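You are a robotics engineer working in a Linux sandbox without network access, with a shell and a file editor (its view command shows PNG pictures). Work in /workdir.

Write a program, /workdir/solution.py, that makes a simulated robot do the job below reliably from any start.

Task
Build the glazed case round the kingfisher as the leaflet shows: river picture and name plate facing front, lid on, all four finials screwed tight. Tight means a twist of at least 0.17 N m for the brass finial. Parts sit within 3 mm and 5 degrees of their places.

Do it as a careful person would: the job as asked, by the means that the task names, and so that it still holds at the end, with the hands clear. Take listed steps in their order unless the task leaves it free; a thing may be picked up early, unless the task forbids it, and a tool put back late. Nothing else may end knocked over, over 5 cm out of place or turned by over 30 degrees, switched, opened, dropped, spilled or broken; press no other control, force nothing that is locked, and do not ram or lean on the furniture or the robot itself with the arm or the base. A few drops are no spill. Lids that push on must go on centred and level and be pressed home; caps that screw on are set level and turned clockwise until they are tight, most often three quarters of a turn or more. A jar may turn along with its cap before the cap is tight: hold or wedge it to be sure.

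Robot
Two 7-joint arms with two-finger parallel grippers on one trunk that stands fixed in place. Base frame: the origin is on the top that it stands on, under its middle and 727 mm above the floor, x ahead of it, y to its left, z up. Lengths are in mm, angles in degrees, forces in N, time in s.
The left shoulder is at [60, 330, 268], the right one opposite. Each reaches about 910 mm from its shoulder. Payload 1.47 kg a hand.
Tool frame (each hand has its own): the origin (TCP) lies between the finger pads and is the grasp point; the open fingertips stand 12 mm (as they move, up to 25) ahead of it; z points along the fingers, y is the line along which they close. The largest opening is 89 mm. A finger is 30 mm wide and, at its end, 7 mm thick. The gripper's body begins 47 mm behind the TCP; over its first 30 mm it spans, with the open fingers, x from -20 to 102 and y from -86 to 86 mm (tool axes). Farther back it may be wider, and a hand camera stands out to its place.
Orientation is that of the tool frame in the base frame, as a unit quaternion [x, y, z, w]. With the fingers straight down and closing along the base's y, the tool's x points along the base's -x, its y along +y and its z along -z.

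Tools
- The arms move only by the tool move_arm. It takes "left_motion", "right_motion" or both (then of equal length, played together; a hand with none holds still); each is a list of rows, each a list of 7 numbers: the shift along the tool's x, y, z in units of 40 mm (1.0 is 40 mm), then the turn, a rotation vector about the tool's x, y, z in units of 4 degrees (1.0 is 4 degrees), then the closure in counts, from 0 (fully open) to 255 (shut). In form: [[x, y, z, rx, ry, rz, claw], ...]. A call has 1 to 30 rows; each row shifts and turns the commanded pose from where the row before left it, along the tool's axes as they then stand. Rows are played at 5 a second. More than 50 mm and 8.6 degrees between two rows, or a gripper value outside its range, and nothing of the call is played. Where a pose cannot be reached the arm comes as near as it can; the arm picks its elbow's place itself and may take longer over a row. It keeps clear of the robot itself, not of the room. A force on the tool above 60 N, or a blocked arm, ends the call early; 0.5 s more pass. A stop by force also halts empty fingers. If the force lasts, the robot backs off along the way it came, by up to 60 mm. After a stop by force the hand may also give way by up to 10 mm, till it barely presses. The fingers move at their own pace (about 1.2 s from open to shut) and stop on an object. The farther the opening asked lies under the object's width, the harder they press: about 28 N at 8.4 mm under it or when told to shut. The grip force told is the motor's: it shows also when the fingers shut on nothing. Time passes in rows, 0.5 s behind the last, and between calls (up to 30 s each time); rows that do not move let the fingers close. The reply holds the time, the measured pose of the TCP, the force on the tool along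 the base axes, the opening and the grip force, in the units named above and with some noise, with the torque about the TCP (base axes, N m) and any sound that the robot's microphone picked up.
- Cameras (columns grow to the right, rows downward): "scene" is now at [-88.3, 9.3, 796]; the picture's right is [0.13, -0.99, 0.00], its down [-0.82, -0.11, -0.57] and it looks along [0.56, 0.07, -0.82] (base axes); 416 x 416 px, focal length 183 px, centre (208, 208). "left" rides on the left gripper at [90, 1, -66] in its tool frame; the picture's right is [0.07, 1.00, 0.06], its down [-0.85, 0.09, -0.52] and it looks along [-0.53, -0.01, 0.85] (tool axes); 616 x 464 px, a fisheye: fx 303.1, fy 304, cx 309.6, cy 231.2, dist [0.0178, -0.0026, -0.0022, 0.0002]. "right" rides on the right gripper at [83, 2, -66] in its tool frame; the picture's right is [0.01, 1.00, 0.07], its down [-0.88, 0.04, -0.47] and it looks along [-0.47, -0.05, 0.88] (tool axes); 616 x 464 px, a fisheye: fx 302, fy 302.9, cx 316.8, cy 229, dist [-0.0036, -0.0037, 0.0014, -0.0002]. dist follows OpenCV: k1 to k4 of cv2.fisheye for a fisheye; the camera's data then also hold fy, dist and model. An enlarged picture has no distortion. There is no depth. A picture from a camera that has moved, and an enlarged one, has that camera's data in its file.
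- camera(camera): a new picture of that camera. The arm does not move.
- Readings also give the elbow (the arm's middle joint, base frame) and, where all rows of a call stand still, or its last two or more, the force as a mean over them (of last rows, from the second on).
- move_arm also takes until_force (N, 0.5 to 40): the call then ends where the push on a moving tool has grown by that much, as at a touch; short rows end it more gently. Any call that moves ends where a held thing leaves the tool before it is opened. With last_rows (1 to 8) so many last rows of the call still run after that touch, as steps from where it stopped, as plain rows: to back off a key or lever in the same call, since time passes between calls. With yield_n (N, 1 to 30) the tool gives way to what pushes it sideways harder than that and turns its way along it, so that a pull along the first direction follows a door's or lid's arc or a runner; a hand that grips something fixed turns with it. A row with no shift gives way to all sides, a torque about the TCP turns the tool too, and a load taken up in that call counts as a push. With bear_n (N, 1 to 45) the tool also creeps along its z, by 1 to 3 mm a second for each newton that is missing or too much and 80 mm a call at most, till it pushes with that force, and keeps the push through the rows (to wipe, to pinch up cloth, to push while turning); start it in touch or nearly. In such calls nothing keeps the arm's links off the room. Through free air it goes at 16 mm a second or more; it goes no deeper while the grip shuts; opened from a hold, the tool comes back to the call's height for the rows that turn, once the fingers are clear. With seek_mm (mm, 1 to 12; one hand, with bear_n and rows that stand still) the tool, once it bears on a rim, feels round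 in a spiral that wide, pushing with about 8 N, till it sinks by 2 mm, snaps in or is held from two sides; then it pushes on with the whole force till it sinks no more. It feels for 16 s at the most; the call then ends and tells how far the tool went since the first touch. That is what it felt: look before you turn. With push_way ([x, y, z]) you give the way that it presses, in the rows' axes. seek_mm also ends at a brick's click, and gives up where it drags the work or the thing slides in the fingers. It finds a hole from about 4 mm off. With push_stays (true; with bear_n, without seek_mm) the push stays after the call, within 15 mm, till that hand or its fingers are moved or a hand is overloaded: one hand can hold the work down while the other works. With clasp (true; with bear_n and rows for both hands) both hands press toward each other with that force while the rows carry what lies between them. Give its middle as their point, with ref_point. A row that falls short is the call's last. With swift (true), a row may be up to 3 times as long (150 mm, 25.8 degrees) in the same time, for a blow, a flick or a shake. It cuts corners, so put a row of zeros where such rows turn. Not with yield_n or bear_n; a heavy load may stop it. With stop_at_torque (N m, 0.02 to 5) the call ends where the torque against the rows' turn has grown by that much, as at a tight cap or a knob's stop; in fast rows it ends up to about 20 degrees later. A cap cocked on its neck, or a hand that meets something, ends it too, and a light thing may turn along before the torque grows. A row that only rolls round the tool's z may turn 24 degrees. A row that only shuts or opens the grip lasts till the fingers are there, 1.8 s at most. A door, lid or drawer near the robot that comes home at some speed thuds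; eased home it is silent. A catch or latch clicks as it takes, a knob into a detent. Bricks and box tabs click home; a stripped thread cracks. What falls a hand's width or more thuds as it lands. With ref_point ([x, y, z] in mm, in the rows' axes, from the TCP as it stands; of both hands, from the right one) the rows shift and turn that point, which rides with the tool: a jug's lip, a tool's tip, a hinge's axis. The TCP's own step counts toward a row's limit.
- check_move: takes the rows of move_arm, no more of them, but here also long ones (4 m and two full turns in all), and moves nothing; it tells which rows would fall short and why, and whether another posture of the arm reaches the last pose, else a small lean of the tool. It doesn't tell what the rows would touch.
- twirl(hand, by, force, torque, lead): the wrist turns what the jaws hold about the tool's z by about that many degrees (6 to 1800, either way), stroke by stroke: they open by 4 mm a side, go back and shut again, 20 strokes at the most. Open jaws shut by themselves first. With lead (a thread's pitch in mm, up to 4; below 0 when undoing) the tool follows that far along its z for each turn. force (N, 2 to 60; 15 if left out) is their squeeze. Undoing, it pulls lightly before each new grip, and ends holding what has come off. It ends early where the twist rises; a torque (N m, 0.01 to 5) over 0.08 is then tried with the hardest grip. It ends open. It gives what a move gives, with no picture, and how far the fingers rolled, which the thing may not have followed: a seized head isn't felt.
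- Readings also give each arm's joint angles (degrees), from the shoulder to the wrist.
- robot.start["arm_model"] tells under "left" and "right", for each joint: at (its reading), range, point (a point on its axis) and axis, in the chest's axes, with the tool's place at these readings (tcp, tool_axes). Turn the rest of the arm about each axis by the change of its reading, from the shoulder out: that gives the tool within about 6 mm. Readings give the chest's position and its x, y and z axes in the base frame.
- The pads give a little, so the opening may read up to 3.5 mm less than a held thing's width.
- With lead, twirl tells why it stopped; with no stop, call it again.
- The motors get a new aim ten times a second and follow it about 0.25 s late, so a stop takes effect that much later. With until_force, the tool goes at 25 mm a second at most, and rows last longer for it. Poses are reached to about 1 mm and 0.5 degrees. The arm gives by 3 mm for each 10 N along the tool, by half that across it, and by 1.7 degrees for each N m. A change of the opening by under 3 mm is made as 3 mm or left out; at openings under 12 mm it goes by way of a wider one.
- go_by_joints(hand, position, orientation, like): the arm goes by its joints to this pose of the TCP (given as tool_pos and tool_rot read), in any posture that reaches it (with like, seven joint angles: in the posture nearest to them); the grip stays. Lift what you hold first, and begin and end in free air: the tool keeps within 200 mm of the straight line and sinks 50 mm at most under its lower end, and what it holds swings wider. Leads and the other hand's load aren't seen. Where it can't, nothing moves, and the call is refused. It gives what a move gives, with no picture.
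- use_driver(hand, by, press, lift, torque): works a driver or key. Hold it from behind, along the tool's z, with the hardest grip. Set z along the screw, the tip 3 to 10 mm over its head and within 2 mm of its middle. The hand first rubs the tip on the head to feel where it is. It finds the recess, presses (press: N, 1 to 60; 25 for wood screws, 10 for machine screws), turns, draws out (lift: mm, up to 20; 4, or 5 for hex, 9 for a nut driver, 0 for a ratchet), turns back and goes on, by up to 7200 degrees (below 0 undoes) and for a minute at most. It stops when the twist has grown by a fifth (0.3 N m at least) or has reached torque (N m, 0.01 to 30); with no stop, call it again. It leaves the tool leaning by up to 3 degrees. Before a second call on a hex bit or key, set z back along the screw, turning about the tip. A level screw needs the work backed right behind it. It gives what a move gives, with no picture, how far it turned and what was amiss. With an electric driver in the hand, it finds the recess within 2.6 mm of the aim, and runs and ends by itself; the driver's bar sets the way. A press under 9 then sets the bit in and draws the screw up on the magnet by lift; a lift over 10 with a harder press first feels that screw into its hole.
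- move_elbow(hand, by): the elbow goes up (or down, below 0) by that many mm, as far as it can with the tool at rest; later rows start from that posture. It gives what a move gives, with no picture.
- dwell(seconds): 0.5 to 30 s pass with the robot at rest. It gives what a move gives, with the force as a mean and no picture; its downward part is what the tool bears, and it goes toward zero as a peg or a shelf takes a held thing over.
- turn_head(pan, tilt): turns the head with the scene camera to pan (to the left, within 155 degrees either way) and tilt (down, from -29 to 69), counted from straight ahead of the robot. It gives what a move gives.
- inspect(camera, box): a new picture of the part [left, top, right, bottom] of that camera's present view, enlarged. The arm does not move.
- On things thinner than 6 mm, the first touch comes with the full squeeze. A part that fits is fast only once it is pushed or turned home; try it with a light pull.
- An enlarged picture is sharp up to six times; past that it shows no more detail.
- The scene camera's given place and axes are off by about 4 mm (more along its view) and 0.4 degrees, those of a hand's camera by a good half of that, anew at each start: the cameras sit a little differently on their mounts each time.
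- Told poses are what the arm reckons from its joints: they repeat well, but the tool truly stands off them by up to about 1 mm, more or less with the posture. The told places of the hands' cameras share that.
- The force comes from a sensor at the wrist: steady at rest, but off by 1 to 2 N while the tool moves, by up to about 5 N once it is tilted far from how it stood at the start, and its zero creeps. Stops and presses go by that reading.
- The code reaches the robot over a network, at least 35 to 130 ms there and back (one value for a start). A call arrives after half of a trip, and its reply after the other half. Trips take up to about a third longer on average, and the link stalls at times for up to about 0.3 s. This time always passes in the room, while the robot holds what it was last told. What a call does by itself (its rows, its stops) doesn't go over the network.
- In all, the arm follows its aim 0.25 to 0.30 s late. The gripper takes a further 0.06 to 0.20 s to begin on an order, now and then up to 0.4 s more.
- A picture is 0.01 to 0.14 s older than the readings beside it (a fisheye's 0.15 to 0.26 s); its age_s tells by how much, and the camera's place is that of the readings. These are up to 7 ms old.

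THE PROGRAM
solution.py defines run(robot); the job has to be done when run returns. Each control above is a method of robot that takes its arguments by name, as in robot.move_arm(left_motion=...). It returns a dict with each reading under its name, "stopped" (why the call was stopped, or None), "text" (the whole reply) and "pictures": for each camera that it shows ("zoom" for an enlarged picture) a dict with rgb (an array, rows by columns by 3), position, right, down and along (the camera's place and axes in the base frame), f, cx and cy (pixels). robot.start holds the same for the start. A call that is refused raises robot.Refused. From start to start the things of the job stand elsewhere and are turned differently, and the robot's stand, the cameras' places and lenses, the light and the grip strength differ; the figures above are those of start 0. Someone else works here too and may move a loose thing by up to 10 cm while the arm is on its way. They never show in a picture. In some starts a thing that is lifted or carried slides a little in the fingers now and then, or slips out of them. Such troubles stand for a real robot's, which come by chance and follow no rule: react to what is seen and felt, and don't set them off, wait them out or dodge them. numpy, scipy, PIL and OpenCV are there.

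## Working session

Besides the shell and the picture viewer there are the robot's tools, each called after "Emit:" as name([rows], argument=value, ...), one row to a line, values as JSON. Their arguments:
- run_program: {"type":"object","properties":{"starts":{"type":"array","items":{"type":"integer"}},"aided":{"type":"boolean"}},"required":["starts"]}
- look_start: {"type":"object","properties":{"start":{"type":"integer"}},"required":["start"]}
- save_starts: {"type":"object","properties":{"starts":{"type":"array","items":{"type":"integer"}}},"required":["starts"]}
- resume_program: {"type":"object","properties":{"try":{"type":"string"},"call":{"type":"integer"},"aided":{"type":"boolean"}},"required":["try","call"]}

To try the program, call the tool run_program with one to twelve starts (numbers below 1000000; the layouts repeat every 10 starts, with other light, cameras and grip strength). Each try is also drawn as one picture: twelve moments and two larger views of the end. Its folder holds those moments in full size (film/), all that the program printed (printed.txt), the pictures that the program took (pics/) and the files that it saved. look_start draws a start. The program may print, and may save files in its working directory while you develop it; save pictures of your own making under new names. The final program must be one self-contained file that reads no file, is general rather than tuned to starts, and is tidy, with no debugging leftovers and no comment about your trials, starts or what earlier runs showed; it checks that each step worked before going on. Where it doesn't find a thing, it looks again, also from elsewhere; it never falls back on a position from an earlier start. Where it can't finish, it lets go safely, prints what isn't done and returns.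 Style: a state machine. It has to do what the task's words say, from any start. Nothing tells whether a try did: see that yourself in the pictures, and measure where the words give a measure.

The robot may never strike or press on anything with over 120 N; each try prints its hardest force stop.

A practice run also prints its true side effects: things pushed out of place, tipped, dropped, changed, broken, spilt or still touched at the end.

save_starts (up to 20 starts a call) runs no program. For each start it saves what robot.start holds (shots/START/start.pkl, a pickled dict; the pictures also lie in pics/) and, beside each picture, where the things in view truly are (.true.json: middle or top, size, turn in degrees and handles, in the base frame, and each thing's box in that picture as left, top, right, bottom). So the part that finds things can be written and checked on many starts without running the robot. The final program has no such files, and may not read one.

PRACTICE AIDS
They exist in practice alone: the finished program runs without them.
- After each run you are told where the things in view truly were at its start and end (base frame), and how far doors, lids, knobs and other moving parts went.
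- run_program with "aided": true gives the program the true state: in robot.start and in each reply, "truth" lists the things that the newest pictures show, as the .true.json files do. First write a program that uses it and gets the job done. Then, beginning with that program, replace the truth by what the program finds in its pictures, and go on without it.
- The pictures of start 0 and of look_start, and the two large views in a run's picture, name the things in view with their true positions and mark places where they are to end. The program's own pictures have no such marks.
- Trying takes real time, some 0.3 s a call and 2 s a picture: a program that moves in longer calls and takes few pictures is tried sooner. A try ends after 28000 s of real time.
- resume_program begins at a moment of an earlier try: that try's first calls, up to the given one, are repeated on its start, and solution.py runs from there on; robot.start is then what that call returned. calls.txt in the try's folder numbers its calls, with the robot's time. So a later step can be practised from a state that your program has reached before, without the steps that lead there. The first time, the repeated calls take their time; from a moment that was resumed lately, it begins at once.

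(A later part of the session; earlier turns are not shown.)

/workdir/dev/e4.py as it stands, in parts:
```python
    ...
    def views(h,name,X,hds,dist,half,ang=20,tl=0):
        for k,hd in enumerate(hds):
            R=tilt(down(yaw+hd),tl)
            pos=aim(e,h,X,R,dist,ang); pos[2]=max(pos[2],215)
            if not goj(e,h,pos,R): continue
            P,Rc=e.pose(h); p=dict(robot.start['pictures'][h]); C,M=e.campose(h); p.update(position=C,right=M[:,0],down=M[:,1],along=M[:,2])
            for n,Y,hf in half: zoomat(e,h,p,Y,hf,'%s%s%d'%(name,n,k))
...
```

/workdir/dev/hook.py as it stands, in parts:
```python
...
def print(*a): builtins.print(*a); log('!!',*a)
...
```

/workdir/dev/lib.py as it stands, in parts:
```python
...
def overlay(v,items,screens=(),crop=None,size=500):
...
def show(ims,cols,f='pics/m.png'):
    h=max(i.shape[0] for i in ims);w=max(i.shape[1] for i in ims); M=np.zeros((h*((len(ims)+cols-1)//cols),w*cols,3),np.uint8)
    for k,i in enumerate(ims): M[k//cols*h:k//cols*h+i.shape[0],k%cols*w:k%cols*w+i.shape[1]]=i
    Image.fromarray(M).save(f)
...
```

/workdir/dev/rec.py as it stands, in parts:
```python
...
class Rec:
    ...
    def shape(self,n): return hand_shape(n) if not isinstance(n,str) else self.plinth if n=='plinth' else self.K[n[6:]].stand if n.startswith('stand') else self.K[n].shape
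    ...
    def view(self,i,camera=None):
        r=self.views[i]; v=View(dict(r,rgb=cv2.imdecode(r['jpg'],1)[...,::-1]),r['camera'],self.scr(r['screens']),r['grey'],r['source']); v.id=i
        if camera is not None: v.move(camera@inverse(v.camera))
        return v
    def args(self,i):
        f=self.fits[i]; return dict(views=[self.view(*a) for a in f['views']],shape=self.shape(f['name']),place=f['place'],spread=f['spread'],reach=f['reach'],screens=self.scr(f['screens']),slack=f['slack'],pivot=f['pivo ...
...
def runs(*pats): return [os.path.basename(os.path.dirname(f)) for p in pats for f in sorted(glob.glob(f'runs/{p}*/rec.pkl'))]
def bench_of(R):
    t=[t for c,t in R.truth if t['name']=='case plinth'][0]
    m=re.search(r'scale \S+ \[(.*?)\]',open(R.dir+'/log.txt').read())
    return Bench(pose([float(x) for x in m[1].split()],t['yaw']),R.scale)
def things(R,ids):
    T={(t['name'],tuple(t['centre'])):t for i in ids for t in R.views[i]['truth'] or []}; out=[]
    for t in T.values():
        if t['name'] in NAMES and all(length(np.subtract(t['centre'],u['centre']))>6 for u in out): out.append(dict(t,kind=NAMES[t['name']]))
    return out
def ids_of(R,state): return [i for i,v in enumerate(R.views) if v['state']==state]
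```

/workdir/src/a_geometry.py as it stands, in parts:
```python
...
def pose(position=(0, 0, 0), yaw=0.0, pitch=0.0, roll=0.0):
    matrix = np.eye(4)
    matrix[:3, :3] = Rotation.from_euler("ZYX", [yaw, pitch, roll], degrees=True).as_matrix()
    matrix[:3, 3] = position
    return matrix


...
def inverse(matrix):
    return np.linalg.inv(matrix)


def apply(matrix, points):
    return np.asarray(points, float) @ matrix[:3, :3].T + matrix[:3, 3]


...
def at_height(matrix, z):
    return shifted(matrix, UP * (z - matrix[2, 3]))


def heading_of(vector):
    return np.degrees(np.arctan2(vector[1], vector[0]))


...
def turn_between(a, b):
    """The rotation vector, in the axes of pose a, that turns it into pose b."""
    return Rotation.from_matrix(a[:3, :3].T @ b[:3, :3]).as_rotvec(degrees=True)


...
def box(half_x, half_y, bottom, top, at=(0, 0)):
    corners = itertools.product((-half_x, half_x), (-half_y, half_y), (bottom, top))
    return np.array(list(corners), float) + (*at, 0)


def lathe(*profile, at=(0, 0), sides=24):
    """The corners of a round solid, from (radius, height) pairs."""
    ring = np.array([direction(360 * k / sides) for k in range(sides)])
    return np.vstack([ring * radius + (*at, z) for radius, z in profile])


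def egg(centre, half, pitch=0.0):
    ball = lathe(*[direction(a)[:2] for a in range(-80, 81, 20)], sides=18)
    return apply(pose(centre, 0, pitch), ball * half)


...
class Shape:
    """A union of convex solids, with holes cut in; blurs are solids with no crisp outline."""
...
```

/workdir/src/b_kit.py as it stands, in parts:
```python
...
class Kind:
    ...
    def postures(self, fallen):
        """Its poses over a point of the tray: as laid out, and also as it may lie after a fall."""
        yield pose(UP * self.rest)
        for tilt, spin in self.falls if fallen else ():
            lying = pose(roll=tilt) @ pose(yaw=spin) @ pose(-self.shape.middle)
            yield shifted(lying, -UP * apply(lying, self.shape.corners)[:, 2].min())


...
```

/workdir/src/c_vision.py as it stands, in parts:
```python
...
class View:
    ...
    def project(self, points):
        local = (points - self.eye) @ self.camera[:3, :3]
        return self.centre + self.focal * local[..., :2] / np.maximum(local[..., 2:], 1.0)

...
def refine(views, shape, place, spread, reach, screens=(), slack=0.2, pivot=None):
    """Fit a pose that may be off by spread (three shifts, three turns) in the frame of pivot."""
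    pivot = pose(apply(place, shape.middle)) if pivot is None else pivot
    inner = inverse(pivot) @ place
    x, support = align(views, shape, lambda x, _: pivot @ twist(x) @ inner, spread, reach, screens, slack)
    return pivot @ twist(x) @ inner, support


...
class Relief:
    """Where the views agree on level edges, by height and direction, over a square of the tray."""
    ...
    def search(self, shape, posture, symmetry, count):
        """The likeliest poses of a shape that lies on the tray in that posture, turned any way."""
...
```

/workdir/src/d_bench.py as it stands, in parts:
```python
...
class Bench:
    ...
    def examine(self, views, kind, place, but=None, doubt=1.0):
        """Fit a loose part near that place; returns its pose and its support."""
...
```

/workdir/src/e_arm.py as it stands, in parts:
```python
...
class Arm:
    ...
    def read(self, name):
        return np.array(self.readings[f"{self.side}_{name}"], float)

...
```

```bash
cd /workdir && awk '/^ALIGN finial/,/^VERIFY/' runs/019_start45/log.txt | grep -v plinth | cut -c1-250 | sed -n '1,24p;70,110p'; cat > /tmp/a.py <<'E'
exec(open('dev/rec.py').read())
R=Rec('019_start45'); C=R.snaps[0]['case']; print(R.scale,C[:3,3])
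print([(c,t['foot_top_z'],t['tilt']) for c,t in R.truth if 'finial' in t['name'] and 160<t['centre'][2]<193])
print([(c,t['name'],t['foot_top_z']) for c,t in R.truth if t['name'] in('case lid','case plinth') and t['centre'][2]<180][-6:])
E
python /tmp/a.py
```

```text
ALIGN finial #655 t 896 real 1331
  fit191 finial v[187, 188, 189] q 0.60 [-1.4  0.7  1. ] [-0.1  1.3  0. ]
    #661 l move P [ 79.8  46.5 218.3] F [ 0.  -0.2  0.5] w 23.1  
  fit195 finial v[190, 191, 192] q 0.57 [ 0.1 -0.7 -0.7] [0.1 0.  0. ]
    #666 l move P [ 79.1  47.2 204.5] F [ 0.6 -0.4  0.3] w 23.1  
INSERT finial #666 t 902 real 1344
    #667 l move P [ 79.   47.4 203.4] F [ 0.5 -0.3  0.5] w 23.1  
    #668 l move P [ 78.8  45.8 204.4] F [ 0.6 -0.3  0.2] w 23.1  
    #669 l move P [ 79.7  46.8 203.9] F [ 0.4 -0.2  0.2] w 23.1  
    #670 l move P [ 78.2  46.6 204. ] F [ 0.6 -0.1  0.5] w 23.1  
    #671 l move P [ 79.9  46.9 203.7] F [ 0.7 -0.5  0.3] w 23.1  
    #672 l move P [ 78.8  47.3 197.4] F [ 0.1 -0.5  1.1] w 23.1 4 stopped in row 5 (left hand): touch
    #673 l move P [ 78.8  47.3 197.4] F [ 0.5 -0.4  1.3] w 23.1 8 stopped in row 1 (left hand): touch
    #674 l move P [ 78.9  47.2 197.4] F [-3.3  1.2  8.8] w 23.1 16 
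  height 7.2
SCREW finial #674 t 909 real 1361
    #675 l move P [ 78.9  47.4 197.4] F [ 0.5 -0.5  1. ] w 35.7  
    #676 l move P [ 78.9  48.2 196.9] F [ 0.4 -0.4  1.1] w 35.7  
    #677 l twir P [ 78.9  48.3 194.6] F [ 0.7 -0.2  0.8] w 35.1  fingers rolled: 720.0
    #678 l twir P [ 78.9  48.4 192.7] F [ 0.6 -0.4  0.9] w 35.1  fingers rolled: 720.0
    #679 l twir P [ 79.   48.8 191.3] F [ 0.8 -0.5  0.2] w 35.1  fingers rolled: 720.0
    #680 l twir P [ 79.2  48.6 189.8] F [ 0.5 -0.2  0.7] w 35.1  fingers rolled: 332.0 | stopped: the twist at the wrist rose to the torque asked for
RELEASE finial #680 t 1101 real 1918
    #681 l move P [ 79.2  48.6 189.8] F [ 0.5 -0.2  0.7] w 35.1  
    #806 l move P [-80.1 -46.9 290.1] F [ 0.6 -0.2  1.1] w 36.3  
VERIFY finial #806 t 1642 real 3003
ALIGN finial #826 t 1671 real 3045
  fit235 finial v[230, 231, 232] q 0.57 [-0.9  0.  -0.3] [-0.   0.6 -0. ]
    #832 l move P [-78.8  47.2 216.3] F [ 0.6 -0.1  0.8] w 23.1  
  fit239 finial v[233, 234, 235] q 0.54 [-0.2  0.1 -0.7] [ 0.1  0.2 -0. ]
    #837 l move P [-79.   47.  203.2] F [ 0.8 -0.1  0.5] w 23.1  
INSERT finial #837 t 1677 real 3057
    #838 l move P [-79.   47.  203.3] F [ 0.8 -0.2  0.6] w 23.1  
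    #839 l move P [-78.9  47.3 196.7] F [ 0.8 -0.1  1.3] w 23.1 4 stopped in row 5 (left hand): touch
    #840 l move P [-78.9  47.3 196.7] F [ 0.9 -0.1  1.4] w 23.1 8 stopped in row 1 (left hand): touch
    #841 l move P [-78.9  47.3 196.7] F [-2.   2.9  9.3] w 23.1 16 
!! insert: the finial sticks 8 mm over its seat
RECOVER finial #841 t 1681 real 3069
    #842 l move P [-79.4  47.  213.1] F [ 0.8 -0.1  0.5] w 23.1  
CARRY finial #842 t 1683 real 3074
    #843 l move P [-79.3  47.5 289.9] F [1.  0.1 0.7] w 23.1  
ALIGN finial #845 t 1686 real 3081
  fit243 finial v[236, 237, 238] q 0.58 [ 0.8 -0.1 -0.3] [-0.   0.9  0. ]
    #851 l move P [-78.6  47.7 215.8] F [ 0.9 -0.1  0.9] w 23.1  
  fit247 finial v[239, 240, 241] q 0.53 [-0.8 -0.1 -0.2] [ 0.1  0.2 -0. ]
    #856 l move P [-79.1  46.7 203.9] F [1.  0.2 0.6] w 23.1  
INSERT finial #856 t 1692 real 3094
    #857 l move P [-79.   46.9 202.7] F [0.9 0.2 1.1] w 23.1  
    #858 l move P [-79.   47.2 196.9] F [1.  0.1 1.5] w 23.1 4 stopped in row 5 (left hand): touch
    #859 l move P [-79.   47.2 196.9] F [0.9 0.  1.6] w 23.1 8 stopped in row 1 (left hand): touch
    #860 l move P [-79.   47.1 196.8] F [-4.5  3.6 10.3] w 23.1 16 
  height 7.4
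SCREW finial #860 t 1696 real 3107
    #861 l move P [-79.   47.2 196.8] F [0.8 0.  1.3] w 35.1  
    #862 l move P [-78.3  48.2 196.6] F [ 0.9 -0.2  1.5] w 35.1  
    #863 l move P [-78.4  48.1 196.8] F [ 1.  -0.2  1.4] w 35.1  
    #864 l twir P [-79.2  48.  194.2] F [ 0.9 -0.2  1.2] w 35.1  fingers rolled: 720.0
    #865 l twir P [-79.8  48.6 192.9] F [ 1.1 -0.1  0.9] w 35.1  fingers rolled: 720.0
    #866 l twir P [-79.8  48.3 191.7] F [ 1.1 -0.4  0.8] w 35.1  fingers rolled: 720.0
    #867 l twir P [-79.8  48.2 190.4] F [ 1.5 -0.3  0.7] w 35.1  fingers rolled: 333.0 | stopped: the twist at the wrist rose to the torque asked for
RELEASE finial #867 t 1889 real 3577
    #868 l move P [-79.8  48.2 190.4] F [ 1.3 -0.2  1. ] w 35.1  
    #869 l move P [-80.   48.6 210.5] F [1.2 0.1 0.5] w 35.1  
    #870 l move P [-79.8  48.6 290.2] F [ 1.1 -0.2  0.6] w 35.1  
VERIFY finial #870 t 1892 real 3580
0.9270078905532322 [430.66  53.75   4.78]
[(797, [174.0, 200.0], 0), (800, [173.0, 199.0], 0), (801, [171.0, 197.0], 0), (802, [169.0, 195.0], 0), (803, [168.0, 194.0], 0), (839, [174.0, 200.0], 0), (842, [168.0, 194.0], 0), (858, [174.0, 200.0], 0), (858, [168.0, 194.0], 0), (864, [173.0, 199.0], 0), (865, [171.0, 197.0], 0), (865, [168.0, 194.0], 0), (866, [169.0, 195.0], 0), (867, [168.0, 194.0], 0)]
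[(803, 'case lid', [161.0, 190.0]), (842, 'case plinth', [4.0, 177.0]), (842, 'case lid', [161.0, 190.0]), (858, 'case lid', [161.0, 190.0]), (865, 'case plinth', [4.0, 177.0]), (867, 'case lid', [161.0, 190.0])]
```

```bash
cd /workdir && cat > /tmp/a.py <<'E'
exec(open('dev/rec.py').read())
Z={};ims=[]
for name in runs('021'):
    R=Rec(name); B=bench_of(R); K={k.name:k for k in B.kinds}
    for r in(0,1):
        ids=ids_of(R,f'first{r}'); V=[R.view(i) for i in ids]
        for t in things(R,ids):
            if np.abs(apply(inverse(B.trays[r]),t['centre'])).max()>200: continue
            k=K[t['kind']]; P=at_height(pose(t['centre'],t['yaw'])@pose(-k.shape.middle),B.floor+k.rest)
            Q,q=refine(V,k.shape,P,(3,3,3,3,1,3),4,slack=k.slack); Z.setdefault(k.name,[]).append([Q[2,3]-P[2,3],turn_between(P,Q)[2]])
            if k.name=='kingfisher' and name[-2:]=='58': ims+=[overlay(v,[(k.shape,Q)],[],True,450) for v in V]
for k,z in Z.items(): print(k,np.array(z)[:,0].round(1),np.array(z)[:,1].round(1) if k=='kingfisher' else '')
R=Rec('021_start58'); B=bench_of(R); ids=ids_of(R,'after0'); V=[R.view(i) for i in ids]; k=B.kinds[3]; L=Relief(V,B.trays[0],220)
Q,q=max((B.examine(V,k,g) for P in k.postures(True) for g in L.search(k.shape,P,360,2)),key=lambda x:x[1])
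ims+=[overlay(v,[(k.shape,Q)],[],True,450) for v in V]
show(ims,4)
E
python /tmp/a.py
```

```text
kingfisher [-1.2 -1.1 -1.  -1. ] [ 1.9  0.7 -0.6  1.9]
reed tuft [0.  1.  0.4 0.6] 
pebble [-0.5  0.7 -0.2 -0.1] 
lid [0.5 0.5 0.3 0.5] 
finial [0.5 0.4 0.7 1.  0.3 0.6 0.5 0.9] 
pillar [-0.8 -0.7 -0.7 -0.6 -0.  -0.2  0.  -0.1 -0.4 -0.3 -0.4 -0.4 -0.  -0.4  0.  -0.3] 
backdrop [ 1.2 -1.2 -1.2 -1.1] 
narrow pane [-1.2 -1.  -1.1 -1.2 -1.3 -0.8 -1.1 -1. ] 
wide pane [ 2.4 -1.  -1.4 -0.8] 
name plate [-0.6 -0.2  0.3 -0.7] 
```

View /workdir/pics/m.png

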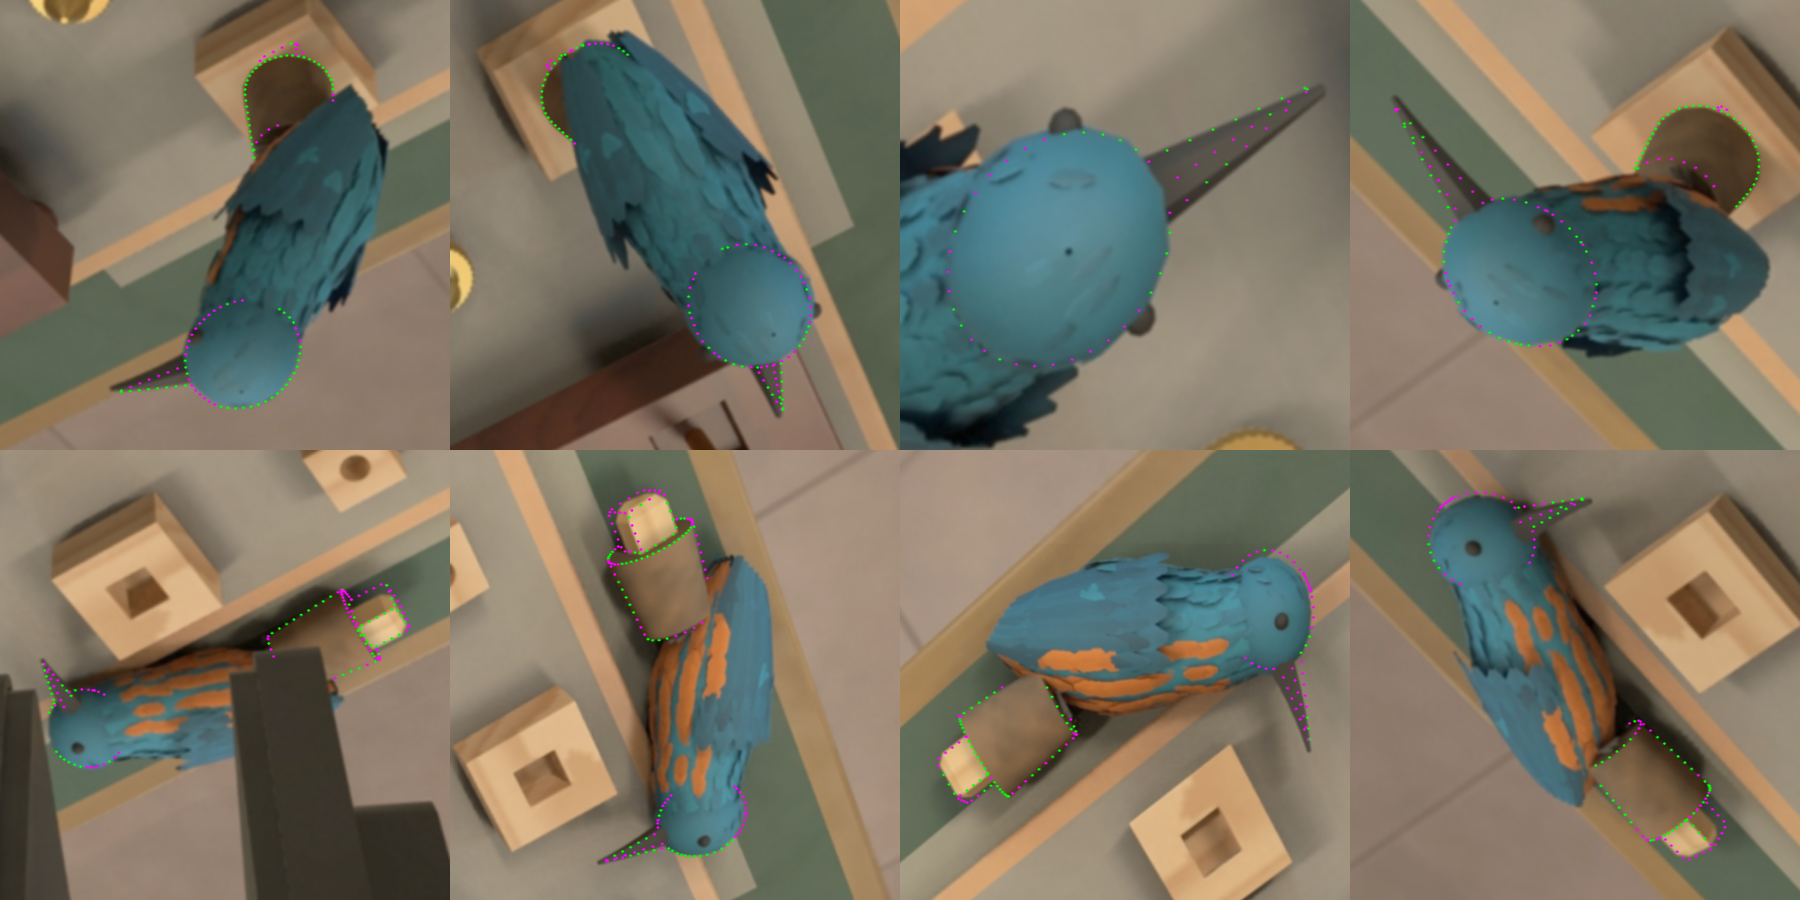

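```bash
cd /workdir && cat > dev/tune_bird.py <<'E'
exec(open('dev/rec.py').read())
def crop(v,P,sh):
    px=v.project(apply(P,sh.corners)); lo=np.clip(px.min(0)-40,0,v.size-10).astype(int); hi=np.clip(px.max(0)+40,lo+10,v.size).astype(int)
    v.image=v.image[lo[1]:hi[1],lo[0]:hi[0]].copy(); v.centre=v.centre-lo; v.size=hi-lo; return v
G=[]
for name in runs('021'):
    R=Rec(name); B=bench_of(R); k=B.kinds[3]
    for tag in('first0','after0'):
        ids=ids_of(R,tag); t=[t for t in things(R,ids) if t['kind']=='kingfisher'][0]
        if t['centre'][2]<0: continue
        V=[R.view(i) for i in ids]; L=Relief(V,B.trays[0],220)
        Q,q=max((B.examine(V,k,g) for P in k.postures(tag[0]=='a') for g in L.search(k.shape,P,360,2)),key=lambda x:np.nan_to_num(x[1]))
        G.append((R.scale,dict(views=[crop(v,Q,k.shape) for v in V],place=Q,screens=[(k.stand,at_height(Q,B.floor-1))] if tag[0]=='f' else []),t,tag))
for name in runs('018','019'):
    R=Rec(name)
    for i,f in enumerate(R.fits):
        if f['name']=='kingfisher' and f['state'] in('align','verify'):
            a=R.args(i); t=[t for v in a['views'] for t in R.views[v.id]['truth'] if t['name']=='kingfisher']
            G.append((R.scale,dict(views=[crop(v,f['Q'],a['shape']) for v in a['views']],place=f['Q'],screens=a['screens'][:1]),t[0],f['state']))
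print(len(G),G[0][2]['size'],G[0][0])
p=dict(r0=13.2,r1=11,px=0,py=0,ry=1,peg=5.8,hx=-16.5,hy=0,hz=97.8,ha=15.2,hb=12.5,hc=13.3,bz=97.5,br=3.8,tx=-56,tz=92.5)
def make(p,s):
    g=type('P',(),p)
    beak=np.r_[apply(pose((-29,g.hy,g.bz),0,80),lathe((g.br,0),sides=12)),[(g.tx,g.hy,g.tz)]]
    peg=np.r_[box(g.peg,g.peg-1.5,-11,0),box(g.peg-1.5,g.peg,-11,0),box(3.5,3.5,-14,0)]
    return Shape([np.r_[lathe((g.r0,0)),lathe((g.r1,29.5),at=(g.px,g.py))]*(1,g.ry,1),peg,egg((g.hx,g.hy,g.hz),(g.ha,g.hb,g.hc)),beak],blurs=[np.r_[egg((0,0,57),(19,16,42),-22),egg((16,0,42),(12,17,30),-20)]],scale=s)
def ev(p,full=False):
    S={s:make(p,s) for s in {g[0] for g in G}}; out=[]
    for s,a,t,tag in G:
        Q,q=refine(shape=S[s],spread=(2,2,2,2,2,3),reach=1.9,slack=.25,**a); out.append(q)
        if full: a['place']=Q; print(tag[:2],'%.2f'%q,'%.1f'%((heading_of(Q[:,0])-t['yaw']+180)%360-180),end='; ')
    return np.mean(out)
best=ev(p,True);print(best); t0=time.time()
for step in(1,.5,.25):
    for k in p:
        for sg in(1,-1):
            ok=False
            while time.time()-t0<470:
                n=dict(p); n[k]+=sg*step*(.04 if k=='ry' else .6); e=ev(n)
                if e>best+.0003: best,p,ok=e,n,True
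                else: break
            if ok: break
    print(round(best,3),{k:round(v,2) for k,v in p.items()},flush=True)
ev(p,True)
E
python dev/tune_bird.py
```

```text
25 [73.0, 31.0, 116.0] 0.928230354754751
fi 0.59 -0.1; fi 0.61 -0.7; af 0.64 0.3; fi 0.64 0.6; af 0.30 12.8; fi 0.69 -0.7; af 0.56 0.2; al 0.58 -1.4; al 0.66 -0.6; ve 0.61 -0.2; al 0.52 0.5; al 0.61 1.7; ve 0.63 -0.1; al 0.60 -3.4; al 0.57 1.0; ve 0.59 0.2; al 0.60 -2.6; al 0.66 -0.5; ve 0.63 0.0; al 0.59 -1.9; al 0.63 -0.9; ve 0.67 -1.0; al 0.62 -4.8; al 0.59 -0.7; ve 0.63 0.0; 0.6016724670969361
0.66 {'r0': 13.2, 'r1': 10.4, 'px': 0, 'py': 0, 'ry': 1.04, 'peg': 5.2, 'hx': -15.9, 'hy': 0.6, 'hz': 97.2, 'ha': 15.2, 'hb': 13.1, 'hc': 13.3, 'bz': 96.9, 'br': 4.4, 'tx': -56, 'tz': 92.5}
0.677 {'r0': 13.2, 'r1': 10.4, 'px': 0, 'py': 0, 'ry': 1.02, 'peg': 5.2, 'hx': -16.2, 'hy': 0.9, 'hz': 97.2, 'ha': 15.2, 'hb': 13.1, 'hc': 13.6, 'bz': 96.6, 'br': 4.4, 'tx': -56.3, 'tz': 93.1}
0.683 {'r0': 13.2, 'r1': 10.4, 'px': 0, 'py': 0, 'ry': 1.02, 'peg': 5.2, 'hx': -16.05, 'hy': 0.9, 'hz': 97.2, 'ha': 15.2, 'hb': 13.25, 'hc': 13.6, 'bz': 96.6, 'br': 4.4, 'tx': -56.0, 'tz': 93.1}
fi 0.72 0.3; fi 0.74 -0.4; af 0.66 -0.2; fi 0.78 0.5; af 0.33 12.0; fi 0.78 0.0; af 0.61 0.1; al 0.67 -0.8; al 0.73 0.5; ve 0.73 0.3; al 0.69 -0.2; al 0.70 0.4; ve 0.75 0.0; al 0.67 -4.8; al 0.60 -1.1; ve 0.69 0.0; al 0.65 -0.5; al 0.67 1.1; ve 0.71 0.7; al 0.65 -1.4; al 0.71 0.3; ve 0.76 -0.3; al 0.67 -2.7; al 0.66 1.1; ve 0.76 0.6; 
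```

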